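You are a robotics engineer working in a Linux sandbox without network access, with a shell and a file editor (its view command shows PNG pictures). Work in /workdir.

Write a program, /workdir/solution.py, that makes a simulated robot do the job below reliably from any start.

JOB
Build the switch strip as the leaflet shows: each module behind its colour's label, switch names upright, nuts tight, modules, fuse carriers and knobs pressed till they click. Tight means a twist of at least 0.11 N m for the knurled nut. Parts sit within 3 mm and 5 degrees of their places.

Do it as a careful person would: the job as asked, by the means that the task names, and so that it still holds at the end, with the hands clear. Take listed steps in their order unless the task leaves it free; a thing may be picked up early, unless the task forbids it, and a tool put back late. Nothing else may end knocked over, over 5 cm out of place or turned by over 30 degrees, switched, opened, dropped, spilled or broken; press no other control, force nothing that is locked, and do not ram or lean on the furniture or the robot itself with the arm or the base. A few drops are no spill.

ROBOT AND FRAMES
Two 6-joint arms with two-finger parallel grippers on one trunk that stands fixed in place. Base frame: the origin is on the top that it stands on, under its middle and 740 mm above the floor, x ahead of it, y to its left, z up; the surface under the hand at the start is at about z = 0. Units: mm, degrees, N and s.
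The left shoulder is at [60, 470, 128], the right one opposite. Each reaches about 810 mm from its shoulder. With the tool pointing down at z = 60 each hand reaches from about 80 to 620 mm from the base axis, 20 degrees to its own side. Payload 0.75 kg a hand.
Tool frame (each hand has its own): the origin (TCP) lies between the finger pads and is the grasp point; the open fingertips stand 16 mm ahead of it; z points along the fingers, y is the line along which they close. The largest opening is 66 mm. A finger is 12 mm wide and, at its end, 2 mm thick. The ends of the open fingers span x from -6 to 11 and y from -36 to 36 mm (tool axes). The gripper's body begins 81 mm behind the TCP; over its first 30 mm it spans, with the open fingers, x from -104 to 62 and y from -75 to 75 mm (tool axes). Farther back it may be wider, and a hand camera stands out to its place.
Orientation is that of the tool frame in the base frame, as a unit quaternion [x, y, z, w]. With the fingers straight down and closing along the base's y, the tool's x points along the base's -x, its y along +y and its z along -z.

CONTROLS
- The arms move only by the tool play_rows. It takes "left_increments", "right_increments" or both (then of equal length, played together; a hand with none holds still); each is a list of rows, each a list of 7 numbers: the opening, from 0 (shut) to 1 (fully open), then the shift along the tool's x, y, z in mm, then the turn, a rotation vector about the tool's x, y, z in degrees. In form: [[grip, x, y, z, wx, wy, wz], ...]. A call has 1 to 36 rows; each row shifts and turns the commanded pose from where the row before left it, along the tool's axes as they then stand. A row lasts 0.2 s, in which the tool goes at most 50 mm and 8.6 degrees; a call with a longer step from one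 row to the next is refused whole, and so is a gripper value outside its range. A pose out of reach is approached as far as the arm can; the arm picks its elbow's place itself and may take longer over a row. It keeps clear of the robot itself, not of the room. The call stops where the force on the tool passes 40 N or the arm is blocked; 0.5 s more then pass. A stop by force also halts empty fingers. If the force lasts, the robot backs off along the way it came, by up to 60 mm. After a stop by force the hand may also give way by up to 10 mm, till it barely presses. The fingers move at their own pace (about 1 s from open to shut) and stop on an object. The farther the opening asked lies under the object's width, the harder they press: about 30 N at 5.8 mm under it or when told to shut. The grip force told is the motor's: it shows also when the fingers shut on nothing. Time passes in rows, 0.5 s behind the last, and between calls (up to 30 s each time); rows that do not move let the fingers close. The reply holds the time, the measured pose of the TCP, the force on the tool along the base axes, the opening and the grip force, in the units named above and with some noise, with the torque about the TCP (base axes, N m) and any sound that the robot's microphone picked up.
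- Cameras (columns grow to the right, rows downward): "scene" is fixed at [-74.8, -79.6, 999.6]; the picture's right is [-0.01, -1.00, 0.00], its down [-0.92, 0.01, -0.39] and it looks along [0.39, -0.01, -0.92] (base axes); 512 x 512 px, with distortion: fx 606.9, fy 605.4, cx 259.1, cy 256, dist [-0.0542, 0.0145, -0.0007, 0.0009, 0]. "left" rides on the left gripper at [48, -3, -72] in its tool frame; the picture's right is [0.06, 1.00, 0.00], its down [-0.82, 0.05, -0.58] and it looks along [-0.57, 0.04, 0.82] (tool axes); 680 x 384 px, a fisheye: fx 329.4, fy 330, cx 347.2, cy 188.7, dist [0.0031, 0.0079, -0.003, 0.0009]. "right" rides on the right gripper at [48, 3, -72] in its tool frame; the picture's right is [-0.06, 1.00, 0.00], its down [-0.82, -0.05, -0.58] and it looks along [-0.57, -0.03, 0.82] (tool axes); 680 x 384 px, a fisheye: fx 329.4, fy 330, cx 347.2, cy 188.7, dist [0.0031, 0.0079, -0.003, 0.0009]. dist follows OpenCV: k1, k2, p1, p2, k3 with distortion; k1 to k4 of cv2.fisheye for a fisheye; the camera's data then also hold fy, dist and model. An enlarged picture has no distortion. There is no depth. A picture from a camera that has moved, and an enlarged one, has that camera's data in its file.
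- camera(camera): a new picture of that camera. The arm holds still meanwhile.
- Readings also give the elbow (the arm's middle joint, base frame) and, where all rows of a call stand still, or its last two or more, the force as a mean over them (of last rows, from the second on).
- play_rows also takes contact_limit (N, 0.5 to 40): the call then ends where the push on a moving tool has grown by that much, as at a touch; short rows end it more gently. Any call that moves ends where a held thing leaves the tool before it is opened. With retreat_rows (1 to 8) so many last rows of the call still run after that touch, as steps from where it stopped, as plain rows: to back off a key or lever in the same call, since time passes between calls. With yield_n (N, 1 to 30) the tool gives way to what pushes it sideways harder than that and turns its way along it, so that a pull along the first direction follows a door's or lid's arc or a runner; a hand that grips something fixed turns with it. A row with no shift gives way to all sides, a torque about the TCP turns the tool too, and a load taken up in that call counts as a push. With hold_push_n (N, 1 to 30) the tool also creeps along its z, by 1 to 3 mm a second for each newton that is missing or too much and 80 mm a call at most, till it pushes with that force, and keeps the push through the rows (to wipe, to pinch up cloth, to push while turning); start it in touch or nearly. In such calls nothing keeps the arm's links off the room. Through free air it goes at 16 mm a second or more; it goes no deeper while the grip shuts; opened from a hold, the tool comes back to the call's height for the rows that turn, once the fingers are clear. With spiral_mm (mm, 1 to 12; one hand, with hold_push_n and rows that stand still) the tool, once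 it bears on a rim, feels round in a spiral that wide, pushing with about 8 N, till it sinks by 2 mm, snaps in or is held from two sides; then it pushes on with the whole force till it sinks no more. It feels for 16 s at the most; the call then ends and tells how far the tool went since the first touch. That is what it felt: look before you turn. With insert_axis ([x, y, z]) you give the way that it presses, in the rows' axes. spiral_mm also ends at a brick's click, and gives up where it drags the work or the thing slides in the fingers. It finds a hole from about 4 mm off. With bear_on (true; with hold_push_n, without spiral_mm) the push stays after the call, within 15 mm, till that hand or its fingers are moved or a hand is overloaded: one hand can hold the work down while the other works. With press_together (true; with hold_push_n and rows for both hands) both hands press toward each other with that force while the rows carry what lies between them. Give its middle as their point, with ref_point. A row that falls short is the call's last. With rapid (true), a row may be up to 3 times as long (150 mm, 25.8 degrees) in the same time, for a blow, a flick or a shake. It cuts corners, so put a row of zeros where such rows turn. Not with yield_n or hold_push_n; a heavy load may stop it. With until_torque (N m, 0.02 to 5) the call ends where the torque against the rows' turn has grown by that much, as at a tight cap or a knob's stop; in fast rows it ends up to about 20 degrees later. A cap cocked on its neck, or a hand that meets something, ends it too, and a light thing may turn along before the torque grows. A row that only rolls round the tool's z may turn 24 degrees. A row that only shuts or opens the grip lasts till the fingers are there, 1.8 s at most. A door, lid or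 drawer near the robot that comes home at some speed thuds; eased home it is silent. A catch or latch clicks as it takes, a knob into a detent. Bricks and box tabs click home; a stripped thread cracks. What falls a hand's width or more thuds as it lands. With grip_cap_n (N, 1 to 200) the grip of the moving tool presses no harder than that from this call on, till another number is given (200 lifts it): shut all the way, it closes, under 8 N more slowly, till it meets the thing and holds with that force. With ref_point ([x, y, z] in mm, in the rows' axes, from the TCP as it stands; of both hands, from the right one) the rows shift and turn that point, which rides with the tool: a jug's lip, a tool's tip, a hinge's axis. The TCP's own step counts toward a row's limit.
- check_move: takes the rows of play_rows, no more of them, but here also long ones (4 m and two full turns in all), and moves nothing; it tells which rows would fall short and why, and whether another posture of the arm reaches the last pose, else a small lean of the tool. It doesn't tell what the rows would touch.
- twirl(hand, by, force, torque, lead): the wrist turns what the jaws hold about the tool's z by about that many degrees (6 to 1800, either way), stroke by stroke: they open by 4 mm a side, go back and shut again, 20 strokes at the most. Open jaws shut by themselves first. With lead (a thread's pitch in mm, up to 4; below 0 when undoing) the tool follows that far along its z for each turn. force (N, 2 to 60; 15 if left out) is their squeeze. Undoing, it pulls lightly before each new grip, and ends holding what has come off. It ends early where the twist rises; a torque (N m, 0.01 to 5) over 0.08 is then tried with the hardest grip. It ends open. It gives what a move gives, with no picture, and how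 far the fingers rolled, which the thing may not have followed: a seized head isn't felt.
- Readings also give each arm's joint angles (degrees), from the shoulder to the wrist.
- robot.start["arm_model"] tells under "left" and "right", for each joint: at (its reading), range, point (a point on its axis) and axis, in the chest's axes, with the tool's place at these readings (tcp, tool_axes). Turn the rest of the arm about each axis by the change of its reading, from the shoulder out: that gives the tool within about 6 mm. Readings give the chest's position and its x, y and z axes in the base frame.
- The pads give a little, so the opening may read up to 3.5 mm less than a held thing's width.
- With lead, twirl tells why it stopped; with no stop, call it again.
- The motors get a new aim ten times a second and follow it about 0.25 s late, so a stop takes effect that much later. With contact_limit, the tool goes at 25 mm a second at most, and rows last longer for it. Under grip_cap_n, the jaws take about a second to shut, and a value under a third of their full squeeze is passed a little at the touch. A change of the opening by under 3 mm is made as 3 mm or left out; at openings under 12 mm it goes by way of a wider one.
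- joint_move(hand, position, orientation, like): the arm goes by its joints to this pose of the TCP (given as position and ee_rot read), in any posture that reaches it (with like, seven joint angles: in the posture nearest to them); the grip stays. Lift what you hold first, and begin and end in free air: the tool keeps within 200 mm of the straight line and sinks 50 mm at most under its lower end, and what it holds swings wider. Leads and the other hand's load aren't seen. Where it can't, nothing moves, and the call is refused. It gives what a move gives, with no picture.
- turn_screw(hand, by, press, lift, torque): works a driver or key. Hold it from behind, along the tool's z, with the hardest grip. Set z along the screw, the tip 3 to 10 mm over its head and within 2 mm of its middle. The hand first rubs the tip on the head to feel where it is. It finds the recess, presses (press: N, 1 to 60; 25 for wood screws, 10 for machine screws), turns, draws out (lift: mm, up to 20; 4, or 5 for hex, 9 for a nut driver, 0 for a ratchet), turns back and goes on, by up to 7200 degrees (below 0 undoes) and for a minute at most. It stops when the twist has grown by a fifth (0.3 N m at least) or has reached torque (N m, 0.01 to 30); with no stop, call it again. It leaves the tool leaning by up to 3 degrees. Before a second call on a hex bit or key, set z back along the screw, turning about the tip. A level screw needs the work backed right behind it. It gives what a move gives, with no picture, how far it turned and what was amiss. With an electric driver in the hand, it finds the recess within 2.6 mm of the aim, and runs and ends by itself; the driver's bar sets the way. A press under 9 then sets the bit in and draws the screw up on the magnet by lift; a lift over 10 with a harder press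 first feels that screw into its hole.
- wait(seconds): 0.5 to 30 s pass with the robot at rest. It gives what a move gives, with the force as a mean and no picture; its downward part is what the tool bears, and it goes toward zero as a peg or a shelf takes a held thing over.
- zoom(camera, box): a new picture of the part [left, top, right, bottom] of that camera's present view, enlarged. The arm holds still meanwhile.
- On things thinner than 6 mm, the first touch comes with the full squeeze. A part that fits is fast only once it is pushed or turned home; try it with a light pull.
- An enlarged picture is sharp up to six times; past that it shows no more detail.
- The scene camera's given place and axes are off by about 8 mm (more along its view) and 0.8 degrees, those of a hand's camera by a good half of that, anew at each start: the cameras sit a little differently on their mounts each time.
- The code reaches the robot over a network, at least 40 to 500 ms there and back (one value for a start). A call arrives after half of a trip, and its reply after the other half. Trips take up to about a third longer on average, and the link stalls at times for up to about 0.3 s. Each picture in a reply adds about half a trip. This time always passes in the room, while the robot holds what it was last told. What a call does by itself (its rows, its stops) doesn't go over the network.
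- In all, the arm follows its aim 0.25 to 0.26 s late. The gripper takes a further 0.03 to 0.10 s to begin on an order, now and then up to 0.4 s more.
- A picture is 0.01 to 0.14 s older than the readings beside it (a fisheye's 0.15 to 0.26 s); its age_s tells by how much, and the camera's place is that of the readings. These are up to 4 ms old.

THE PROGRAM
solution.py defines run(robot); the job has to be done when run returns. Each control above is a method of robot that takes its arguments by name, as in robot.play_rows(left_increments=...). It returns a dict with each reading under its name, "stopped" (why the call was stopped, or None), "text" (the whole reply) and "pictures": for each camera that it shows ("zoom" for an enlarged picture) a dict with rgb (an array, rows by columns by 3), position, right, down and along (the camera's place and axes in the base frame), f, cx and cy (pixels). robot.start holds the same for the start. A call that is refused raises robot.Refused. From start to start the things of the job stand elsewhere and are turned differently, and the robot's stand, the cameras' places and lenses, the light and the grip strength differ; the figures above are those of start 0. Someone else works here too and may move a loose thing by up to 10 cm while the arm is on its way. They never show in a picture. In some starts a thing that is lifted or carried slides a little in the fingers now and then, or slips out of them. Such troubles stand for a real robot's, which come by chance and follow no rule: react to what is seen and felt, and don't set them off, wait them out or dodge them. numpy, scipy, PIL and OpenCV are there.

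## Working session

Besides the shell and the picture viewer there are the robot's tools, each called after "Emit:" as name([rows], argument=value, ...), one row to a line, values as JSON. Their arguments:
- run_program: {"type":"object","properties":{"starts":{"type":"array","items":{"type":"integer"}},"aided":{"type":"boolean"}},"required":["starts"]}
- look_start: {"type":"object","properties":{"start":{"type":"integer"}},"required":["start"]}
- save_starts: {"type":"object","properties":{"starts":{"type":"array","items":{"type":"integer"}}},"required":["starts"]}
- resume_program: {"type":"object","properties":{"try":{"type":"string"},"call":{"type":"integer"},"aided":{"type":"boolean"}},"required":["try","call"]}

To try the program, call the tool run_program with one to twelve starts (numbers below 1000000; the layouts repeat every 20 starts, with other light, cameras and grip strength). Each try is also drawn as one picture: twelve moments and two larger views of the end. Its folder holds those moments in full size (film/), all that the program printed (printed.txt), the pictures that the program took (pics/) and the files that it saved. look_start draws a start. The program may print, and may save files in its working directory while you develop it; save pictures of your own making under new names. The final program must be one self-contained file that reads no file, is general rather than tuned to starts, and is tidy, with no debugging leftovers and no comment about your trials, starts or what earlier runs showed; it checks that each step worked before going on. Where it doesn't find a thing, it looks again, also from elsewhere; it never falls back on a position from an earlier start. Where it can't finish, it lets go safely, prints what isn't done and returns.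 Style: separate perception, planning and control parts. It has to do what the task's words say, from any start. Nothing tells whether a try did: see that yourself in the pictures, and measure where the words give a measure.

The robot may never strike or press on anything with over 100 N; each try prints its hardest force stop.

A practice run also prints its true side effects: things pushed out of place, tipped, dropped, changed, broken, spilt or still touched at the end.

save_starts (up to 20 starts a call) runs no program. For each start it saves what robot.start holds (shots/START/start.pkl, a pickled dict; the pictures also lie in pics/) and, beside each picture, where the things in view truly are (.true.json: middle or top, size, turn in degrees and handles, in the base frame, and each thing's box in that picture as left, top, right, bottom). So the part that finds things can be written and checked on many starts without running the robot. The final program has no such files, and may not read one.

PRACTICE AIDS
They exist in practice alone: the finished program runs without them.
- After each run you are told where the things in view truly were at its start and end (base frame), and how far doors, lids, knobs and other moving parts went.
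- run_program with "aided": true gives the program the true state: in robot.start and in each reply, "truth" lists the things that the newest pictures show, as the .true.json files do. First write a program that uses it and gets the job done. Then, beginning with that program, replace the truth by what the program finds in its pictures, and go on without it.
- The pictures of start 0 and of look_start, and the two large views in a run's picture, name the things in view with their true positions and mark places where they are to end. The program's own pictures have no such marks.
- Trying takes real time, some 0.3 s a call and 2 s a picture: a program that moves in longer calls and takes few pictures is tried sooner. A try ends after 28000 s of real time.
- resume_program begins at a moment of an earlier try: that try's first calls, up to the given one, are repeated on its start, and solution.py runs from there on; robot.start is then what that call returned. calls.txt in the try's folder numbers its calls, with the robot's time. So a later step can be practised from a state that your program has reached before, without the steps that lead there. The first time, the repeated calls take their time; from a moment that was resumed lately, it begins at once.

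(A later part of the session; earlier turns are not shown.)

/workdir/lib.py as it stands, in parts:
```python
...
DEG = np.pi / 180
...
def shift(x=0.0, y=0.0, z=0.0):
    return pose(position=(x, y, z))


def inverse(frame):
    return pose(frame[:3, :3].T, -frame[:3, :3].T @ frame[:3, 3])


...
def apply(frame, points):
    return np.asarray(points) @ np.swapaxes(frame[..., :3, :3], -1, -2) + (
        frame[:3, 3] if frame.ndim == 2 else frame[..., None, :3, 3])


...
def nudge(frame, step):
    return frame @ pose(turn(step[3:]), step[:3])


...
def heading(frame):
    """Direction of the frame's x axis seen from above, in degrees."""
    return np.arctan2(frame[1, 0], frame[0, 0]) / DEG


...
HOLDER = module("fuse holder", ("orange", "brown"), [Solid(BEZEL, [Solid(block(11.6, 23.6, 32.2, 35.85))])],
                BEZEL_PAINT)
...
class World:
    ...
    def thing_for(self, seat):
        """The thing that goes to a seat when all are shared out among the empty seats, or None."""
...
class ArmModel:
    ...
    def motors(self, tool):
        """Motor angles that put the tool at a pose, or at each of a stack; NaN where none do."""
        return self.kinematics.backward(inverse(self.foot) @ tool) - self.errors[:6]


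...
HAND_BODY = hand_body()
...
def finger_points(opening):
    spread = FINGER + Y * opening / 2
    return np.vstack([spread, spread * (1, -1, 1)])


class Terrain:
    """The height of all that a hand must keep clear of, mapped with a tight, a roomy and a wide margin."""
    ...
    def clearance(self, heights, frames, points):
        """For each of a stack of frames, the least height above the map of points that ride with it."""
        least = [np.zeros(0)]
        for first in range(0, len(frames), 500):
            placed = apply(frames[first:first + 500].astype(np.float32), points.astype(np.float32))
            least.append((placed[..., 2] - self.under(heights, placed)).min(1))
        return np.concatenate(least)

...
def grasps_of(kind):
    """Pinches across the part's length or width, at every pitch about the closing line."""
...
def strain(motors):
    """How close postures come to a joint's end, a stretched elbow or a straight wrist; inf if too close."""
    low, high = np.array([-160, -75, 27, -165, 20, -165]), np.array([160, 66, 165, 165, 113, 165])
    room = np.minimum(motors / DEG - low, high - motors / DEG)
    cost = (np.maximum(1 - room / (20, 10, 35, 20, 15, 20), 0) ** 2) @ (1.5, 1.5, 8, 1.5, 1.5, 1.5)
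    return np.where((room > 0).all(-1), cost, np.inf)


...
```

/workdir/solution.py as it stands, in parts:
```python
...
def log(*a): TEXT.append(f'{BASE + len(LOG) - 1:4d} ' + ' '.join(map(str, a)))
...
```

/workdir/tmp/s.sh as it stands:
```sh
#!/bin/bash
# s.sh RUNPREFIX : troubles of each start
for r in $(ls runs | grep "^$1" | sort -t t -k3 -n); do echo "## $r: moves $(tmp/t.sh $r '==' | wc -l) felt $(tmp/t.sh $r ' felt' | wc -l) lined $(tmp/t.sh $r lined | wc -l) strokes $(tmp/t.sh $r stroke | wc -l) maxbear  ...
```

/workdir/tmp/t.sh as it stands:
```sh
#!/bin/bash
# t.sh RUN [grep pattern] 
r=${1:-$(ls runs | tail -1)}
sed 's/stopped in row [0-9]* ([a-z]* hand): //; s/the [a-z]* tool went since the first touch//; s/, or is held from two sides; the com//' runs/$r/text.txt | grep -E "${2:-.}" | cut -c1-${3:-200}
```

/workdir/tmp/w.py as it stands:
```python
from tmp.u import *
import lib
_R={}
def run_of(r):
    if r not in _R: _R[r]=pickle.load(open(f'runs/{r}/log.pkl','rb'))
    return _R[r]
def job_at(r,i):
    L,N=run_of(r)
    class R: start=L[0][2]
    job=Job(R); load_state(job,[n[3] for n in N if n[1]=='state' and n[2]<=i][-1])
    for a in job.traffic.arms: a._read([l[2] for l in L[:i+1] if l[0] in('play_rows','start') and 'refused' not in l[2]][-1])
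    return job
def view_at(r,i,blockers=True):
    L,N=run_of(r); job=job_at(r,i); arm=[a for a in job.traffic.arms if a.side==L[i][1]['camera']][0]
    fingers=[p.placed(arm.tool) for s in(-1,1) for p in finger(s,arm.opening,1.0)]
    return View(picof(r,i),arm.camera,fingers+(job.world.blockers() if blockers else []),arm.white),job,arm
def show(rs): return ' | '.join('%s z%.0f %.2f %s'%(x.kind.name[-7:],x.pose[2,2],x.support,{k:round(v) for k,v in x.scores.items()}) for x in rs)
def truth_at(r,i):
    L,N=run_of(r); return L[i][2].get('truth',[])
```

View /workdir/tmp/a.png

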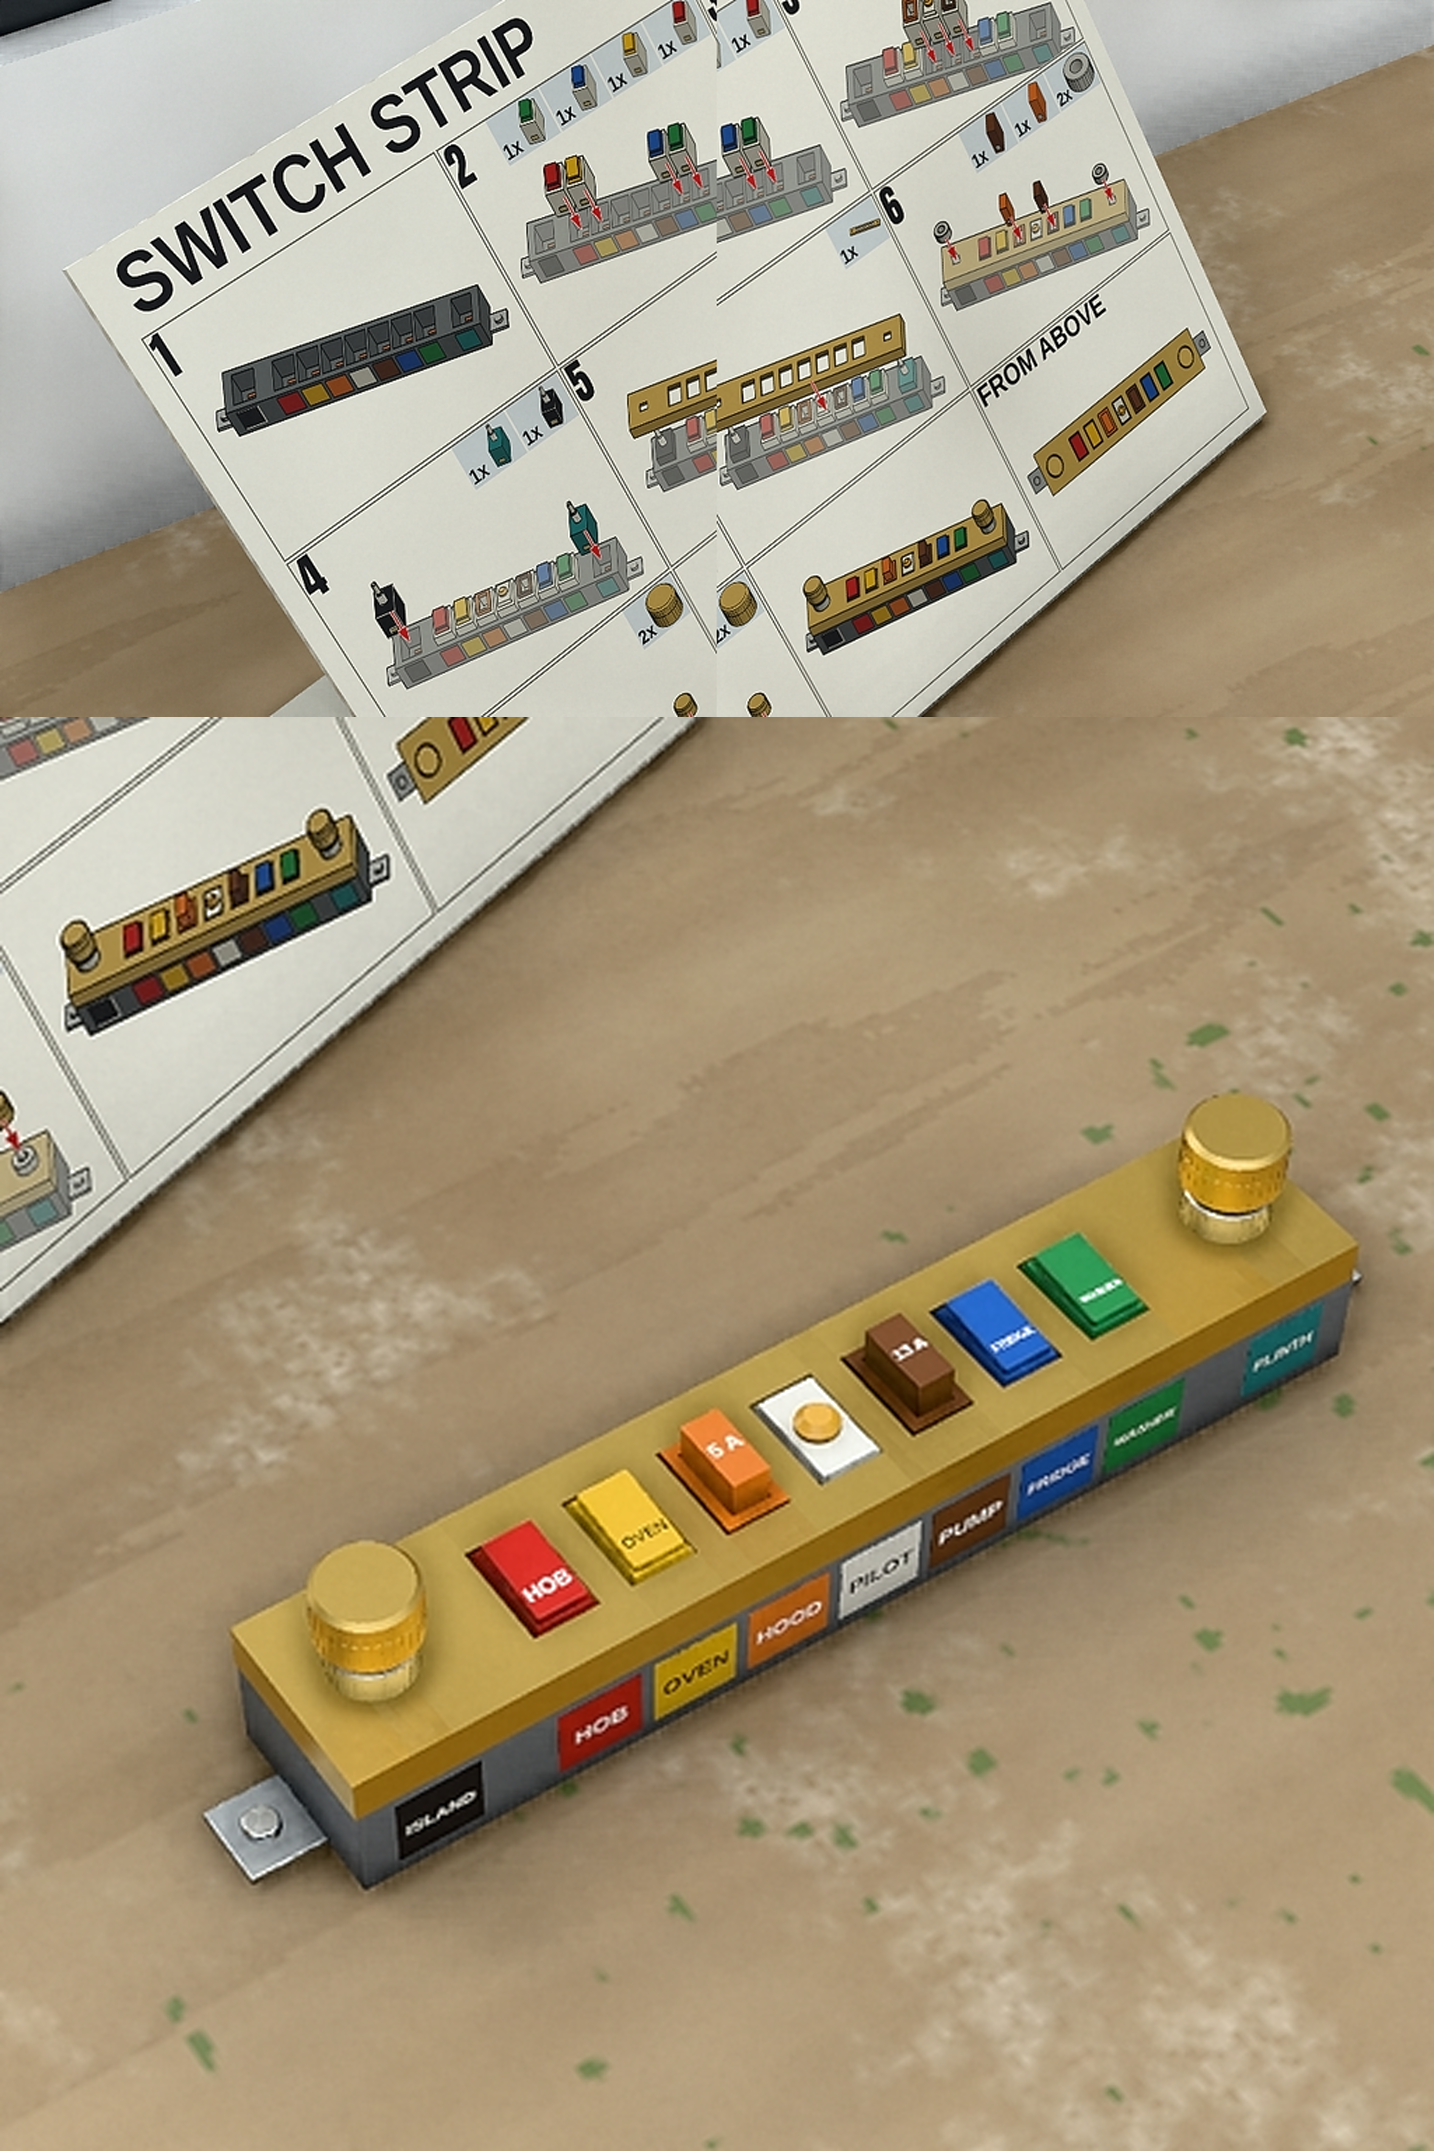

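```bash
cd /workdir && cat > tmp/n.sh <<'EOF'
#!/bin/bash
# n.sh PREFIX: strokes that ended by torque (degrees turned), and snaps heard
for r in $(ls runs | grep "^$1" | sort -t t -k3 -n); do echo "$r: $(grep ' stroke ' runs/$r/text.txt | sed -E 's/.*stroke . \[[^]]*\] (-?[0-9]+) .*(torque grew).*/\1T/; s/.*stroke . \[[^]]*\] (-?[0-9]+) .*/\1/' | tr '\n' ' ') $(python3 -c "
import pickle,collections
L=pickle.load(open('runs/$r/log.pkl','rb'))[0]
print(dict(collections.Counter(str(l[2].get('heard')) for l in L if l[2].get('heard'))))")"; done
EOF
chmod +x tmp/n.sh; tmp/n.sh 045; head -3 solution.py; tail -3 solution.py
```

```text
045_start101: 290 289 289 289 289 289 290 237 15T 289 289 289 289 289 289 289 223T 14T  {'snap': 13}
045_start102: 289 289 289 289 290 289 290 210T 1T 289 290 289 289 289 289 289 212T 2T  {'snap': 13}
045_start104: 290 289 290 289 289 289 289 208T 19T 289 290 290 290 289 290 290 268 5T  {'snap': 13}
045_start105: 289 289 289 289 289 289 289 208T 3T 289 289 289 288 289 289 289 220T 16T  {'snap': 13}
045_start106: 289 289 289 289 289 290 289 218T 8T 290 289 290 290 290 289 290 208T 20 3T 2T  {'snap': 13}
045_start107: 290 290 290 289 290 290 290 212T 19 289 289 289 289 289 289 289 210T 1T  {'snap': 13}
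"""Builds the switch strip that the leaflet shows.

Each arm is first calibrated against the screwed-down frame. The hand cameras then find the parts by
    pickle.dump((LOG, NOTES), open('log.pkl', 'wb'))
    open('text.txt', 'w').write('\n'.join(TEXT) + '\n')
    print('cpu %.0f' % (time.process_time() - t))
```

Emit:
run_program(starts=[100,103,108,109,112,116,117,119], aided=false)

```text
start 100: the program ran to its end; ended at 2123 s after 917 calls; force stops 0; side effects: none; picture: runs/047_start100/film.png
truly, at the start (base frame, mm): brass fascia middle [446.0, -132.0, 7.0], turned -89.0 degrees; red switch module middle [432.0, -339.0, 20.0], turned -100.0 degrees; yellow switch module middle [363.0, 101.0, 20.0], turned -115.0 degrees; blue switch module middle [139.0, 102.0, 20.0], turned -93.0 degrees; green switch module middle [254.0, 78.0, 20.0], turned -85.0 degrees; white pilot lamp middle [327.0, -411.0, 12.0], turned 113.0 degrees; orange fuse holder middle [284.0, 201.0, 12.0], turned 50.0 degrees; brown fuse holder middle [206.0, -229.0, 12.0], turned -44.0 degrees; black dimmer module middle [138.0, -285.0, 30.0], turned -119.0 degrees; teal dimmer module middle [415.0, 177.0, 12.0], turned -7.0 degrees; orange fuse carrier middle [311.0, -299.0, 14.0], turned -55.0 degrees; brown fuse carrier middle [298.0, -228.0, 14.0], turned -125.0 degrees; knurled nut middle [287.0, -6.0, 5.0], turned -113.0 degrees; knurled nut middle [293.0, -75.0, 5.0], turned -108.0 degrees; dimmer knob middle [292.0, -156.0, 9.0], turned -111.0 degrees; dimmer knob middle [231.0, 2.0, 9.0], turned -82.0 degrees
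truly, at the end (base frame, mm): brass fascia middle [350.0, -100.0, 37.0], turned -90.0 degrees; red switch module middle [350.0, -16.0, 28.0], turned -90.0 degrees; yellow switch module middle [350.0, -44.0, 28.0], turned -90.0 degrees; blue switch module middle [350.0, -156.0, 28.0], turned -91.0 degrees; green switch module middle [350.0, -184.0, 28.0], turned -90.0 degrees; white pilot lamp middle [350.0, -100.0, 28.0], turned 91.0 degrees; orange fuse holder middle [350.0, -72.0, 26.0], turned -90.0 degrees; brown fuse holder middle [350.0, -128.0, 26.0], turned -90.0 degrees; teal dimmer module middle [350.0, -230.0, 38.0], turned -90.0 degrees; orange fuse carrier middle [350.0, -72.0, 42.0], turned -90.0 degrees; brown fuse carrier middle [350.0, -128.0, 41.0], turned -90.0 degrees; knurled nut middle [350.0, 30.0, 49.0], turned 109.0 degrees; knurled nut middle [350.0, -230.0, 48.0], turned 131.0 degrees; dimmer knob middle [350.0, -230.0, 66.0], turned -142.0 degrees; dimmer knob middle [350.0, 30.0, 66.0], turned 79.0 degrees
The switch strip is built.
cpu 168

start 103: the program ran to its end; ended at 2211 s after 931 calls; force stops 0; side effects: none; picture: runs/047_start103/film.png
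truly, at the start (base frame, mm): brass fascia middle [472.0, 59.0, 7.0], turned -99.0 degrees; red switch module middle [345.0, -424.0, 20.0], turned -94.0 degrees; yellow switch module middle [371.0, 145.0, 12.0], turned 76.0 degrees; blue switch module middle [289.0, 233.0, 20.0], turned -84.0 degrees; green switch module middle [281.0, 61.0, 12.0], turned 165.0 degrees; white pilot lamp middle [352.0, -533.0, 12.0], turned -105.0 degrees; orange fuse holder middle [284.0, -35.0, 12.0], turned -2.0 degrees; brown fuse holder middle [457.0, -449.0, 12.0], turned 97.0 degrees; black dimmer module middle [228.0, -331.0, 30.0], turned -94.0 degrees; teal dimmer module middle [254.0, 134.0, 30.0], turned -94.0 degrees; orange fuse carrier middle [144.0, -147.0, 6.0], turned -36.0 degrees; brown fuse carrier middle [227.0, -150.0, 14.0], turned -56.0 degrees; knurled nut middle [226.0, -40.0, 5.0], turned -87.0 degrees; knurled nut middle [293.0, -113.0, 5.0], turned -108.0 degrees; dimmer knob middle [304.0, -172.0, 9.0], turned -80.0 degrees; dimmer knob middle [195.0, -88.0, 9.0], turned -69.0 degrees
truly, at the end (base frame, mm): brass fascia middle [350.0, -100.0, 37.0], turned -90.0 degrees; red switch module middle [350.0, -16.0, 28.0], turned -90.0 degrees; yellow switch module middle [350.0, -44.0, 29.0], turned -90.0 degrees; blue switch module middle [350.0, -156.0, 28.0], turned -91.0 degrees; green switch module middle [350.0, -184.0, 28.0], turned -90.0 degrees; white pilot lamp middle [350.0, -100.0, 28.0], turned 90.0 degrees; orange fuse holder middle [350.0, -72.0, 26.0], turned 90.0 degrees; brown fuse holder middle [350.0, -128.0, 26.0], turned 90.0 degrees; teal dimmer module middle [350.0, -230.0, 38.0], turned 90.0 degrees; orange fuse carrier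 middle [350.0, -72.0, 41.0], turned -89.0 degrees; brown fuse carrier middle [350.0, -128.0, 41.0], turned -90.0 degrees; knurled nut middle [350.0, 30.0, 48.0], turned 172.0 degrees; knurled nut middle [350.0, -230.0, 48.0], turned 101.0 degrees; dimmer knob middle [350.0, -230.0, 66.0], turned 115.0 degrees; dimmer knob middle [350.0, 30.0, 66.0], turned -38.0 degrees
green switch at +84 mm: it is no longer where it was
The switch strip is built.
cpu 168

start 108: the program ran to its end; ended at 2512 s after 956 calls; force stops 0; side effects: none; picture: runs/047_start108/film.png
truly, at the start (base frame, mm): brass fascia middle [412.0, -386.0, 7.0], turned -88.0 degrees; red switch module middle [232.0, -458.0, 20.0], turned -66.0 degrees; yellow switch module middle [373.0, -16.0, 12.0], turned 108.0 degrees; blue switch module middle [168.0, 110.0, 20.0], turned -120.0 degrees; green switch module middle [308.0, 81.0, 12.0], turned 22.0 degrees; white pilot lamp middle [99.0, -236.0, 12.0], turned -136.0 degrees; orange fuse holder middle [400.0, 148.0, 12.0], turned -17.0 degrees; brown fuse holder middle [83.0, -155.0, 12.0], turned -177.0 degrees; black dimmer module middle [187.0, -364.0, 30.0], turned -74.0 degrees; teal dimmer module middle [272.0, 166.0, 30.0], turned -65.0 degrees; orange fuse carrier middle [240.0, -351.0, 14.0], turned -93.0 degrees; brown fuse carrier middle [215.0, -229.0, 14.0], turned -65.0 degrees; knurled nut middle [353.0, -91.0, 5.0], turned -78.0 degrees; knurled nut middle [197.0, -88.0, 5.0], turned -66.0 degrees; dimmer knob middle [361.0, -168.0, 9.0], turned 179.0 degrees; dimmer knob middle [210.0, -180.0, 9.0], turned -92.0 degrees
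truly, at the end (base frame, mm): brass fascia middle [300.0, -150.0, 37.0], turned -90.0 degrees; red switch module middle [300.0, -66.0, 28.0], turned -89.0 degrees; yellow switch module middle [300.0, -94.0, 28.0], turned -89.0 degrees; blue switch module middle [300.0, -206.0, 28.0], turned -90.0 degrees; green switch module middle [300.0, -234.0, 28.0], turned -90.0 degrees; white pilot lamp middle [300.0, -150.0, 28.0], turned 91.0 degrees; orange fuse holder middle [300.0, -122.0, 26.0], turned 90.0 degrees; brown fuse holder middle [300.0, -178.0, 26.0], turned -90.0 degrees; black dimmer module middle [300.0, -20.0, 38.0], turned -90.0 degrees; teal dimmer module middle [300.0, -280.0, 38.0], turned -91.0 degrees; orange fuse carrier middle [300.0, -122.0, 42.0], turned -89.0 degrees; brown fuse carrier middle [300.0, -178.0, 42.0], turned -90.0 degrees; knurled nut middle [300.0, -20.0, 49.0], turned 179.0 degrees; knurled nut middle [300.0, -280.0, 49.0], turned 117.0 degrees; dimmer knob middle [300.0, -280.0, 66.0], turned 153.0 degrees; dimmer knob middle [300.0, -20.0, 66.0], turned 88.0 degrees
teal dimmer at +130 mm: stopped in row 21 (right hand): the held thing left the tool; the commanded pose is now the measured one
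The switch strip is built.
cpu 337

start 109: the program ran to its end; ended at 1947 s after 860 calls; force stops 0; side effects: none; picture: runs/047_start109/film.png
truly, at the start (base frame, mm): brass fascia middle [389.0, -220.0, 7.0], turned 93.0 degrees; red switch module middle [297.0, -328.0, 20.0], turned -67.0 degrees; yellow switch module middle [375.0, 37.0, 20.0], turned -55.0 degrees; blue switch module middle [135.0, 78.0, 20.0], turned -113.0 degrees; green switch module middle [207.0, 63.0, 12.0], turned -32.0 degrees; white pilot lamp middle [169.0, -336.0, 12.0], turned 173.0 degrees; orange fuse holder middle [355.0, 126.0, 12.0], turned 26.0 degrees; brown fuse holder middle [229.0, -470.0, 12.0], turned 67.0 degrees; black dimmer module middle [232.0, -320.0, 30.0], turned -105.0 degrees; teal dimmer module middle [292.0, 174.0, 30.0], turned -117.0 degrees; orange fuse carrier middle [127.0, -165.0, 6.0], turned 96.0 degrees; brown fuse carrier middle [226.0, -261.0, 14.0], turned -68.0 degrees; knurled nut middle [193.0, -12.0, 5.0], turned -73.0 degrees; knurled nut middle [244.0, -47.0, 5.0], turned 73.0 degrees; dimmer knob middle [241.0, -127.0, 9.0], turned -78.0 degrees; dimmer knob middle [161.0, -113.0, 9.0], turned -109.0 degrees
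truly, at the end (base frame, mm): brass fascia middle [300.0, -100.0, 37.0], turned 90.0 degrees; red switch module middle [300.0, -16.0, 28.0], turned -90.0 degrees; yellow switch module middle [300.0, -44.0, 28.0], turned -90.0 degrees; blue switch module middle [300.0, -156.0, 28.0], turned -91.0 degrees; green switch module middle [300.0, -184.0, 29.0], turned -90.0 degrees; white pilot lamp middle [300.0, -100.0, 28.0], turned 91.0 degrees; orange fuse holder middle [300.0, -72.0, 26.0], turned -89.0 degrees; brown fuse holder middle [300.0, -128.0, 26.0], turned 90.0 degrees; black dimmer module middle [300.0, 30.0, 38.0], turned 90.0 degrees; teal dimmer module middle [300.0, -230.0, 38.0], turned -90.0 degrees; orange fuse carrier middle [300.0, -72.0, 42.0], turned -90.0 degrees; brown fuse carrier middle [300.0, -128.0, 42.0], turned -89.0 degrees; knurled nut middle [300.0, 30.0, 48.0], turned 20.0 degrees; knurled nut middle [300.0, -230.0, 48.0], turned -169.0 degrees; dimmer knob middle [300.0, -230.0, 66.0], turned 100.0 degrees; dimmer knob middle [300.0, 30.0, 66.0], turned -143.0 degrees
The switch strip is built.
cpu 157

start 112: the program ran to its end; ended at 1140 s after 445 calls; force stops 0; side effects: none; picture: runs/047_start112/film.png
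truly, at the start (base frame, mm): brass fascia middle [448.0, 63.0, 7.0], turned -85.0 degrees; red switch module middle [325.0, -261.0, 20.0], turned -81.0 degrees; yellow switch module middle [237.0, 225.0, 20.0], turned -78.0 degrees; blue switch module middle [268.0, 333.0, 20.0], turned -94.0 degrees; green switch module middle [199.0, 143.0, 20.0], turned -68.0 degrees; white pilot lamp middle [184.0, -50.0, 12.0], turned -33.0 degrees; orange fuse holder middle [107.0, 49.0, 12.0], turned 141.0 degrees; brown fuse holder middle [496.0, -410.0, 12.0], turned 108.0 degrees; black dimmer module middle [125.0, -282.0, 12.0], turned 162.0 degrees; teal dimmer module middle [403.0, 312.0, 12.0], turned 75.0 degrees; orange fuse carrier middle [327.0, -196.0, 14.0], turned -106.0 degrees; brown fuse carrier middle [240.0, -99.0, 14.0], turned -89.0 degrees; knurled nut middle [213.0, 68.0, 5.0], turned -57.0 degrees; knurled nut middle [256.0, 21.0, 5.0], turned -130.0 degrees; dimmer knob middle [276.0, -52.0, 9.0], turned -82.0 degrees; dimmer knob middle [302.0, 39.0, 9.0], turned -92.0 degrees
truly, at the end (base frame, mm): brass fascia middle [448.0, 63.0, 7.0], turned -85.0 degrees; red switch module middle [350.0, 84.0, 28.0], turned -90.0 degrees; yellow switch module middle [350.0, 56.0, 28.0], turned -90.0 degrees; blue switch module middle [350.0, -56.0, 28.0], turned -90.0 degrees; green switch module middle [350.0, -84.0, 28.0], turned -90.0 degrees; white pilot lamp middle [350.0, 0.0, 28.0], turned 91.0 degrees; orange fuse holder middle [350.0, 28.0, 26.0], turned 89.0 degrees; brown fuse holder middle [615.0, -246.0, 12.0], turned 112.0 degrees; black dimmer module middle [125.0, -282.0, 12.0], turned 162.0 degrees; teal dimmer module middle [403.0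, 312.0, 12.0], turned 75.0 degrees; orange fuse carrier middle [327.0, -196.0, 14.0], turned -106.0 degrees; brown fuse carrier middle [240.0, -99.0, 14.0], turned -89.0 degrees; knurled nut middle [213.0, 68.0, 5.0], turned -57.0 degrees; knurled nut middle [256.0, 21.0, 5.0], turned -130.0 degrees; dimmer knob middle [276.0, -52.0, 9.0], turned -82.0 degrees; dimmer knob middle [302.0, 39.0, 9.0], turned -92.0 degrees
brown fuse holder at +28 mm: stopped in row 14 (right hand): the held thing left the tool; the commanded pose is now the measured one
brown fuse holder at +28 mm: there is no way to take it
brown fuse holder at +28 mm: there is no way to take it
brown fuse holder at +28 mm: there is no way to take it
brown fuse holder at +28 mm: there is no way to take it
brown fuse holder at +28 mm: there is no way to take it
brown fuse holder at +28 mm: there is no way to take it
brown fuse holder at +28 mm: there is no way to take it
brown fuse holder at +28 mm: there is no way to take it
Not done: brown fuse holder at +28 mm, black dimmer at -130 mm, teal dimmer at +130 mm, brass fascia at +0 mm, orange fuse carrier at -28 mm, brown fuse carrier at +28 mm, steel nut at -130 mm, steel nut at +130 mm, brass knob at -130 mm, brass knob at +130 mm
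cpu 108

start 116: the program ran to its end; ended at 2215 s after 987 calls; force stops 0; side effects: none; picture: runs/047_start116/film.png
truly, at the start (base frame, mm): brass fascia middle [405.0, 43.0, 7.0], turned -79.0 degrees; red switch module middle [341.0, -256.0, 20.0], turned -126.0 degrees; yellow switch module middle [294.0, 214.0, 20.0], turned -102.0 degrees; blue switch module middle [118.0, 120.0, 12.0], turned -95.0 degrees; green switch module middle [113.0, 5.0, 20.0], turned -103.0 degrees; white pilot lamp middle [238.0, -420.0, 12.0], turned -100.0 degrees; orange fuse holder middle [210.0, 100.0, 12.0], turned 164.0 degrees; brown fuse holder middle [136.0, -352.0, 12.0], turned 62.0 degrees; black dimmer module middle [277.0, -272.0, 30.0], turned -113.0 degrees; teal dimmer module middle [355.0, 239.0, 30.0], turned -82.0 degrees; orange fuse carrier middle [61.0, -150.0, 6.0], turned 105.0 degrees; brown fuse carrier middle [189.0, -194.0, 6.0], turned -49.0 degrees; knurled nut middle [221.0, 44.0, 5.0], turned -77.0 degrees; knurled nut middle [208.0, -49.0, 5.0], turned -161.0 degrees; dimmer knob middle [239.0, -99.0, 9.0], turned -105.0 degrees; dimmer knob middle [134.0, -115.0, 9.0], turned 93.0 degrees
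truly, at the end (base frame, mm): brass fascia middle [300.0, -51.0, 37.0], turned 90.0 degrees; red switch module middle [300.0, 34.0, 28.0], turned -90.0 degrees; yellow switch module middle [300.0, 6.0, 28.0], turned -90.0 degrees; blue switch module middle [300.0, -106.0, 28.0], turned -90.0 degrees; green switch module middle [300.0, -134.0, 28.0], turned -90.0 degrees; white pilot lamp middle [300.0, -50.0, 28.0], turned -91.0 degrees; orange fuse holder middle [300.0, -22.0, 26.0], turned 90.0 degrees; brown fuse holder middle [300.0, -78.0, 26.0], turned 90.0 degrees; black dimmer module middle [300.0, 80.0, 38.0], turned -90.0 degrees; teal dimmer module middle [300.0, -180.0, 38.0], turned -90.0 degrees; orange fuse carrier middle [300.0, -22.0, 42.0], turned -90.0 degrees; brown fuse carrier middle [300.0, -78.0, 42.0], turned -90.0 degrees; knurled nut middle [300.0, -180.0, 48.0], turned -121.0 degrees; knurled nut middle [300.0, 80.0, 48.0], turned 35.0 degrees; dimmer knob middle [300.0, 80.0, 66.0], turned 168.0 degrees; dimmer knob middle [300.0, -180.0, 66.0], turned -147.0 degrees
The switch strip is built.
cpu 208

start 117: the program ran to its end; ended at 2298 s after 945 calls; force stops 0; side effects: none; picture: runs/047_start117/film.png
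truly, at the start (base frame, mm): brass fascia middle [377.0, 59.0, 7.0], turned -91.0 degrees; red switch module middle [212.0, -161.0, 12.0], turned 132.0 degrees; yellow switch module middle [340.0, 284.0, 12.0], turned -38.0 degrees; blue switch module middle [224.0, 327.0, 20.0], turned -123.0 degrees; green switch module middle [87.0, 105.0, 12.0], turned 27.0 degrees; white pilot lamp middle [279.0, -247.0, 12.0], turned 134.0 degrees; orange fuse holder middle [196.0, 218.0, 12.0], turned -22.0 degrees; brown fuse holder middle [94.0, -323.0, 12.0], turned -111.0 degrees; black dimmer module middle [78.0, -223.0, 30.0], turned -92.0 degrees; teal dimmer module middle [344.0, 368.0, 30.0], turned -54.0 degrees; orange fuse carrier middle [350.0, -156.0, 14.0], turned -106.0 degrees; brown fuse carrier middle [223.0, -55.0, 6.0], turned 135.0 degrees; knurled nut middle [145.0, 81.0, 5.0], turned -76.0 degrees; knurled nut middle [201.0, 123.0, 5.0], turned -105.0 degrees; dimmer knob middle [207.0, 8.0, 9.0], turned 74.0 degrees; dimmer knob middle [151.0, 33.0, 9.0], turned -68.0 degrees
truly, at the end (base frame, mm): brass fascia middle [300.0, 50.0, 37.0], turned -90.0 degrees; red switch module middle [300.0, 134.0, 28.0], turned -90.0 degrees; yellow switch module middle [300.0, 106.0, 28.0], turned -90.0 degrees; blue switch module middle [300.0, -6.0, 28.0], turned -90.0 degrees; green switch module middle [300.0, -34.0, 28.0], turned -90.0 degrees; white pilot lamp middle [300.0, 50.0, 28.0], turned -89.0 degrees; orange fuse holder middle [300.0, 78.0, 26.0], turned -90.0 degrees; brown fuse holder middle [300.0, 22.0, 26.0], turned -90.0 degrees; black dimmer module middle [300.0, 180.0, 38.0], turned 90.0 degrees; teal dimmer module middle [300.0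, -80.0, 38.0], turned -90.0 degrees; orange fuse carrier middle [300.0, 78.0, 42.0], turned -90.0 degrees; brown fuse carrier middle [300.0, 22.0, 42.0], turned -89.0 degrees; knurled nut middle [300.0, 180.0, 48.0], turned 25.0 degrees; knurled nut middle [300.0, -80.0, 48.0], turned 50.0 degrees; dimmer knob middle [300.0, 180.0, 66.0], turned 109.0 degrees; dimmer knob middle [300.0, -80.0, 66.0], turned -19.0 degrees
green switch at +84 mm: it is no longer where it was
The switch strip is built.
cpu 168

start 119: the program ran to its end; ended at 2392 s after 889 calls; force stops 0; side effects: none; picture: runs/047_start119/film.png
truly, at the start (base frame, mm): brass fascia middle [449.0, -168.0, 7.0], turned -75.0 degrees; red switch module middle [300.0, -403.0, 12.0], turned -107.0 degrees; yellow switch module middle [243.0, 109.0, 20.0], turned -99.0 degrees; blue switch module middle [313.0, 188.0, 20.0], turned -123.0 degrees; green switch module middle [219.0, -65.0, 20.0], turned -58.0 degrees; white pilot lamp middle [398.0, -422.0, 12.0], turned -173.0 degrees; orange fuse holder middle [502.0, 221.0, 12.0], turned -45.0 degrees; brown fuse holder middle [317.0, -272.0, 12.0], turned 177.0 degrees; black dimmer module middle [193.0, -355.0, 12.0], turned 136.0 degrees; teal dimmer module middle [420.0, 127.0, 30.0], turned -79.0 degrees; orange fuse carrier middle [221.0, -248.0, 14.0], turned -78.0 degrees; brown fuse carrier middle [288.0, -200.0, 14.0], turned -88.0 degrees; knurled nut middle [273.0, 25.0, 5.0], turned -73.0 degrees; knurled nut middle [282.0, -53.0, 5.0], turned -117.0 degrees; dimmer knob middle [287.0, -130.0, 9.0], turned -171.0 degrees; dimmer knob middle [173.0, -158.0, 9.0], turned 34.0 degrees
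truly, at the end (base frame, mm): brass fascia middle [350.0, -100.0, 37.0], turned 90.0 degrees; red switch module middle [350.0, -16.0, 28.0], turned -90.0 degrees; yellow switch module middle [350.0, -44.0, 28.0], turned -90.0 degrees; blue switch module middle [350.0, -156.0, 28.0], turned -90.0 degrees; green switch module middle [350.0, -184.0, 28.0], turned -90.0 degrees; white pilot lamp middle [350.0, -100.0, 28.0], turned -90.0 degrees; orange fuse holder middle [350.0, -72.0, 26.0], turned 90.0 degrees; brown fuse holder middle [350.0, -128.0, 26.0], turned -90.0 degrees; teal dimmer module middle [350.0, -230.0, 38.0], turned 89.0 degrees; orange fuse carrier middle [350.0, -72.0, 42.0], turned -91.0 degrees; brown fuse carrier middle [350.0, -128.0, 42.0], turned -91.0 degrees; knurled nut middle [350.0, -230.0, 48.0], turned 151.0 degrees; knurled nut middle [350.0, 30.0, 49.0], turned -129.0 degrees; dimmer knob middle [350.0, 30.0, 66.0], turned -102.0 degrees; dimmer knob middle [350.0, -230.0, 66.0], turned -109.0 degrees
brass knob at +130 mm: stopped in row 6 (right hand): the held thing left the tool; the commanded pose is now the measured one
The switch strip is built.
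cpu 152
```

```bash
cd /workdir; tmp/s.sh 047 | grep -v 'no way to take'; tmp/n.sh 047; grep -n -B8 -A8 'left the tool' runs/047_start112/text.txt | cut -c1-170; cat tmp/l.py
```

```text
## 047_start100: moves 28 felt 14 lined 16 strokes 18 maxbear bear19 
 209 search green switch at +84 mm
## 047_start103: moves 29 felt 16 lined 16 strokes 18 maxbear bear15 
 193 !!!! green switch at +84 mm it is no longer where it was
 196 search green switch at +84 mm
 585 search orange fuse carrier at -28 mm
## 047_start108: moves 28 felt 15 lined 16 strokes 18 maxbear bear19 
 497 !!!! teal dimmer at +130 mm the held thing left the tool; the commanded pose is now the measured one
 503 search teal dimmer at +130 mm
## 047_start109: moves 26 felt 12 lined 16 strokes 18 maxbear bear15 
  53 search red switch at -84 mm
 111 search yellow switch at -56 mm
## 047_start112: moves 13 felt 6 lined 6 strokes 0 maxbear bear15 
 384 search brown fuse holder at +28 mm
 397 !!!! brown fuse holder at +28 mm the held thing left the tool; the commanded pose is now the measured one
 403 search brown fuse holder at +28 mm
## 047_start116: moves 32 felt 13 lined 16 strokes 18 maxbear bear19 
 653 search brown fuse carrier at +28 mm
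## 047_start117: moves 29 felt 14 lined 16 strokes 18 maxbear bear22 
 186 !!!! green switch at +84 mm it is no longer where it was
 189 search green switch at +84 mm
 214 search green switch at +84 mm
 439 search black dimmer at -130 mm
 499 search teal dimmer at +130 mm
## 047_start119: moves 28 felt 15 lined 16 strokes 18 maxbear bear15 
 852 !!!! brass knob at +130 mm the held thing left the tool; the commanded pose is now the measured one
047_start100: 289 289 290 290 289 290 290 238T 2T 290 290 289 289 290 290 289 209T 8T  {'snap': 13}
047_start103: 290 289 289 289 289 289 290 207T 1T 289 289 289 290 289 290 289 210T 3T  {'snap': 13}
047_start108: 290 289 289 289 290 289 289 219T 8T 289 289 290 289 289 289 289 237T 19  {'snap': 13}
047_start109: 289 289 289 289 289 290 289 212T 3T 289 289 290 290 289 289 290 217T 12T  {'snap': 13}
047_start112:  {'snap': 6}
047_start116: 289 289 289 290 290 290 289 214T 5T 289 289 289 290 289 289 289 215T 4T  {'snap': 13}
047_start117: 290 290 290 290 289 289 289 229T 19 289 289 289 289 290 289 289 221T 16T  {'snap': 13}
047_start119: 290 289 289 290 289 289 289 209T 19 289 289 290 289 290 289 289 207T 2T  {'snap': 13}
93- 367 relocate 0.88 [ 0.4  0.   0.9 -0.   0.1 -0. ] {'orange': 190, 'brown': 240}
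94- 372 shut r [-0.6  0.2  0.4 -0.3  0.4 -0.3] F [-2.5  0.1  2.3] op 39.3  
95- 376 held 0.89 [ 0.4  0.2  0.6  0.3  0.1 -0. ]
96- 379 down r [ 1.1 -0.4  0.9  0.1 -0.4 -0.1] F [-2.6 -1.1  6.5] op 39.3  
97- 384 search brown fuse holder at +28 mm
98- 388 == brown fuse holder at +28 mm fit 0.0 r [ 487.1 -397.4   17.2] [349.  -31.1   8. ] pitch 0 F [ 0.8 -0.5  3.3] op 65.9  
99- 390 relocate 0.92 [-0.7 -0.2  0.3 -0.2  0.2  0.2] {'orange': 225, 'brown': 272}
100- 395 shut r [-0.8 -1.1 -0.4  0.3  0.1 -0.7] F [-5.7 -1.3  0.2] op 38.9  
101: 397 !!!! brown fuse holder at +28 mm stopped in row 14 (right hand): the held thing left the tool; the commanded pose is now the measured one
102- 399 checkpoint
103- 401 seated 0.23 7.7 [ 0.5  0.2 13.6 -0.   0.1  0. ]
104- 403 search brown fuse holder at +28 mm
105- 407 !!!! brown fuse holder at +28 mm there is no way to take it
106- 408 checkpoint
107- 410 seated 0.21 8.0 [-0.1  0.9 -3.5 -1.4 -0.3  0. ]
108- 412 !!!! brown fuse holder at +28 mm there is no way to take it
109- 413 checkpoint
import pickle,sys,numpy as np
np.set_printoptions(precision=1,suppress=True,linewidth=200)
L,N=pickle.load(open(f'runs/{sys.argv[1]}/log.pkl','rb'))
base=int(sys.argv[4]) if len(sys.argv)>4 else 0
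for i in range(int(sys.argv[2])-base,int(sys.argv[3])-base+1):
    n,kw,r=L[i]
    if n!='play_rows': print(i+base,n); continue
    s='left' if 'left_increments' in kw else 'right'; rows=np.array(kw[s+'_increments'])
    if 'refused' in r: print(i+base,'refused',r['refused'][:150]); continue
    print(i+base,s[0],len(rows),'g%.0f'%(rows[-1,0]*66),rows[:,1:].sum(0),'->',np.array(r[s+'_position']),'j',np.array(r[s+'_joint angles'])[[0,1,3,4,5,6]].round().astype(int),'F',np.array(r[s+'_ft_force']).round().astype(int),'op',r[s+'_opening'],(r['stopped'] or '')[:80],r.get('heard') or '')
```

```bash
cd /workdir && ls runs/047_start112/film | tail -2; ls runs/047_start112/pics | grep png | tail -12 | tr '\n' ' '; python3 -c "
import cv2,numpy as np,glob
a=cv2.imread(sorted(glob.glob('runs/047_start112/film/*.png'))[-1]); b=cv2.imread(sorted(glob.glob('runs/047_start112/pics/*zoom*.png'))[-1])
cv2.imwrite('tmp/a.png',np.hstack([cv2.resize(a,(560,560)),cv2.resize(b,(560,560))]))"
```

```text
10_1024s.png
11_1140s.png
464_zoom.png 466_zoom.png 469_zoom.png 471_zoom.png 474_zoom.png 476_zoom.png 480_zoom.png 482_zoom.png 485_zoom.png 487_zoom.png 490_zoom.png 492_zoom.png 
```

View /workdir/tmp/a.png

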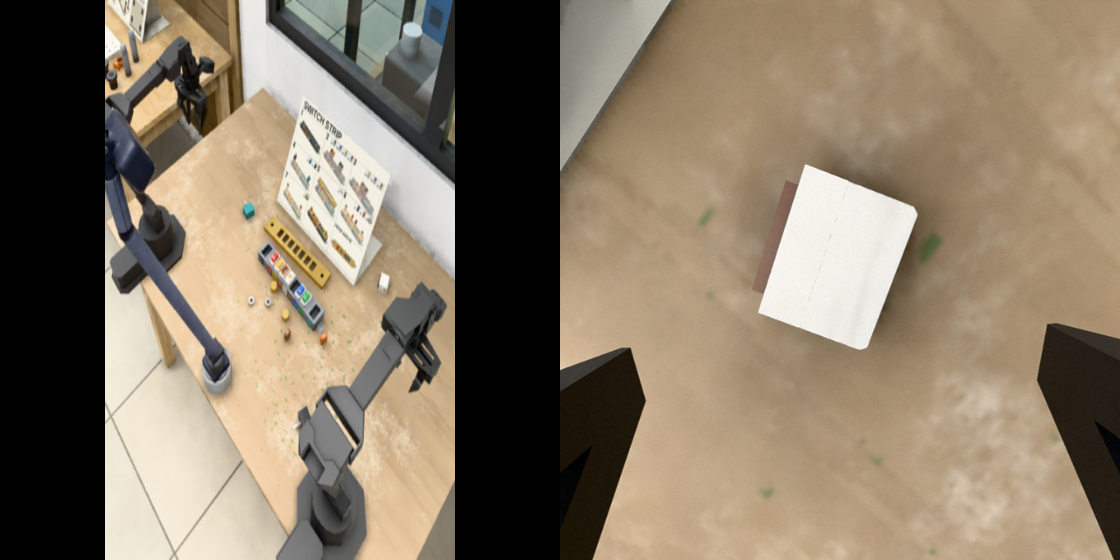

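```bash
cd /workdir && python3 tmp/l.py 047_start112 395 400; cat > tmp/p11.py <<'EOF'
import sys; sys.path[:0]=['/workdir','/workdir/tmp']
from w import *
r='047_start112'
L,N=run_of(r)
job=job_at(r,396); a=job.traffic.arms[0]
t=a.tool
for k,row in enumerate(L[397][1]['right_increments']):
    t=nudge(t,np.array(row[1:])*U)
    if k%2: print(k+1,t[:3,3],round(heading(t)),t[:3,2]*10)
job=job_at(r,408); w=job.world
seat=[s for s in w.seats if s.kind is HOLDER][1]
thing=w.thing_for(seat); T=Terrain(w,thing); print(thing.middle,w.leaflet[:3,3],heading(w.leaflet), apply(inverse(w.leaflet),thing.middle))
arm=job.traffic.arms[0]; P=thing.readings[0].pose
for g in grasps_of(HOLDER):
    tool=P@g.tool
    if tool[2,2]<-0.3 and abs(tool[2,1])<0.35:
        m=arm.model.motors(tool); ab=shift(z=70)@tool
        print(tool[:3,2]*10,m/DEG,'%.1f %.1f'%(strain(m),strain(arm.model.motors(shift(z=45)@tool))),T.clearance(T.roomy,tool[None],HAND_BODY),T.clearance(T.roomy,ab[None],finger_points(66)))
EOF
python3 tmp/p11.py
```

```text
395 r 1 g0 [0. 0. 0. 0. 0. 0.] -> [ 494.3 -389.3   43.3] j [ 10  22  95   1  60 -52] F [-6 -2  1] op 38.9  
396 r 3 g0 [ -1.8  -1.6 -29.6   0.9  -0.8  -0.2] -> [ 494.2 -388.8   61. ] j [ 10  21  94   1  64 -52] F [-1  1 -5] op 38.9  
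397 r 35 g0 [120.7 175.3 -13.3   6.3  -4.3 152.1] -> [ 485.9 -245.6  131.4] j [28 20 81  1 70 21] F [3 1 0] op 0.0 stopped in row 14 (right hand): the held thing left the tool; the commanded pose 
398 r 1 g0 [0. 0. 0. 0. 0. 0.] -> [ 485.9 -245.6  131.4] j [28 20 81  1 70 21] F [2 1 0] op 0.0  
399 r 3 g0 [ -4.9   2.2 -23.6  -0.4  -1.1  -0.1] -> [ 485.5 -246.2  143.5] j [28 20 80  1 73 21] F [ 1  0 -5] op 0.0  
400 r 13 g66 [142.9 232.8  21.    3.4  -1.4   5.1] -> [331.  -21.  124.2] j [62 31 65 -8 78 62] F [ -6 -11  -3] op 65.9  
2 [ 492.6 -393.7   78.9] -119 [  0.5   0.  -10. ]
4 [ 496.  -392.6  117.7] -119 [ 1.3  0.2 -9.9]
6 [ 496.2 -375.9  109. ] -125 [ 1.   0.2 -9.9]
8 [ 496.9 -343.4  111.4] -138 [ 1.   0.3 -9.9]
10 [ 495.1 -311.   113.7] -151 [  0.9   0.4 -10. ]
12 [ 490.8 -278.5  116.1] -164 [  0.8   0.5 -10. ]
14 [ 483.7 -246.   118.4] -176 [  0.7   0.5 -10. ]
16 [ 474.  -213.8  120.6] 171 [  0.6   0.6 -10. ]
18 [ 461.7 -182.1  122.9] 159 [  0.5   0.7 -10. ]
20 [ 446.8 -151.1  125.1] 146 [  0.4   0.7 -10. ]
22 [ 429.4 -121.1  127.3] 133 [  0.3   0.7 -10. ]
24 [409.5 -92.2 129.6] 121 [  0.2   0.7 -10. ]
26 [387.2 -64.7 131.8] 108 [  0.1   0.8 -10. ]
28 [362.6 -38.8 134.1] 96 [  0.    0.8 -10. ]
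30 [349.5 -26.5 135.2] 89 [ -0.    0.8 -10. ]
32 [348.3 -27.  104.3] 89 [ -0.3   0.3 -10. ]
34 [347.3 -27.9  88.9] 89 [ -0.5   0.  -10. ]
[ 612.2 -253.2   12.6] [527.   37.8  -0. ] -89.2191787062558 [292.1  81.2  12.6]
[-3.4  8.6 -3.8] [nan nan nan nan nan nan] inf inf [-14.4] [78.]
[-3.2  8.1 -4.9] [nan nan nan nan nan nan] inf inf [-1.2] [78.3]
[-2.9  7.4 -6. ] [nan nan nan nan nan nan] inf inf [12.2] [78.6]
[-2.6  6.6 -7. ] [nan nan nan nan nan nan] inf inf [25.7] [79.1]
[-2.3  5.7 -7.9] [nan nan nan nan nan nan] inf inf [38.9] [79.6]
[-1.9  4.7 -8.6] [nan nan nan nan nan nan] inf inf [51.7] [80.1]
[-1.4  3.6 -9.2] [ 14.4  66.3  20.1  23.9  94.8 -96.8] inf inf [63.8] [80.7]
[-1.   2.5 -9.6] [ 16.9  63.8  23.4  16.4  92.6 -95.3] inf inf [-43.] [81.3]
[-0.5  1.3 -9.9] [ 19.6  62.5  24.9   8.9  91.4 -93.1] inf inf [-59.6] [81.9]
[ -0.    0.1 -10. ] [ 22.3  62.2  25.2   1.4  91.1 -90.8] inf inf [-160.2] [59.7]
[ 0.5 -1.2 -9.9] [ 25.   62.8  24.4  -6.1  91.7 -88.4] inf inf [-166.7] [-118.]
[ 0.9 -2.3 -9.7] [ 27.7  64.4  22.3 -13.5  93.1 -86.4] inf inf [-174.7] [-137.3]
[ 1.4 -3.5 -9.3] [ 30.2  67.6  17.8 -21.   95.9 -85.1] inf inf [-184.] [-149.1]
[ 1.8 -4.6 -8.7] [nan nan nan nan nan nan] inf inf [-194.7] [-154.8]
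[ 2.2 -5.6 -8. ] [nan nan nan nan nan nan] inf inf [-206.4] [-161.]
[ 2.6 -6.5 -7.1] [nan nan nan nan nan nan] inf inf [-219.] [-171.1]
[ 2.9 -7.3 -6.1] [nan nan nan nan nan nan] inf inf [-232.3] [-177.1]
[ 3.2 -8.  -5.1] [nan nan nan nan nan nan] inf inf [-245.9] [-183.3]
[ 3.4 -8.6 -3.9] [nan nan nan nan nan nan] inf inf [-259.8] [-189.6]
[ 3.4 -8.6 -3.9] [nan nan nan nan nan nan] inf inf [-244.1] [-186.5]
[ 3.2 -8.  -5.1] [nan nan nan nan nan nan] inf inf [-231.3] [-179.3]
[ 2.9 -7.3 -6.1] [nan nan nan nan nan nan] inf inf [-218.8] [-172.3]
[ 2.6 -6.5 -7.1] [nan nan nan nan nan nan] inf inf [-207.1] [-165.6]
[ 2.2 -5.6 -8. ] [nan nan nan nan nan nan] inf inf [-196.2] [-159.2]
[ 1.8 -4.6 -8.7] [nan nan nan nan nan nan] inf inf [-186.3] [-153.3]
[ 1.4 -3.5 -9.3] [ 29.6  66.6  19.3 -21.   95.2  94.5] inf inf [-177.6] [-135.8]
[ 0.9 -2.3 -9.7] [ 27.   63.9  23.  -13.5  92.8  93.1] inf inf [-170.4] [-117.9]
[ 0.5 -1.2 -9.9] [24.4 62.6 24.7 -6.1 91.5 91. ] inf inf [-164.5] [82.]
[ -0.    0.1 -10. ] [21.6 62.2 25.2  1.4 91.1 88.6] inf inf [-105.2] [82.6]
[-0.5  1.3 -9.9] [18.9 62.7 24.6  8.9 91.5 86.2] inf inf [97.] [81.9]
[-1.   2.5 -9.6] [16.3 64.3 22.8 16.4 92.9 84.1] inf inf [90.1] [81.3]
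[-1.4  3.6 -9.2] [13.8 67.2 18.8 23.8 95.4 82.8] inf inf [72.1] [80.7]
[-1.9  4.7 -8.6] [nan nan nan nan nan nan] inf inf [53.1] [80.1]
[-2.3  5.7 -7.9] [nan nan nan nan nan nan] inf inf [33.4] [79.6]
[-2.6  6.6 -7. ] [nan nan nan nan nan nan] inf inf [13.3] [79.1]
[-2.9  7.4 -6. ] [nan nan nan nan nan nan] inf inf [-6.7] [78.6]
[-3.2  8.1 -4.9] [nan nan nan nan nan nan] inf inf [-26.5] [78.3]
[-3.4  8.6 -3.8] [nan nan nan nan nan nan] inf inf [-45.5] [78.]
```

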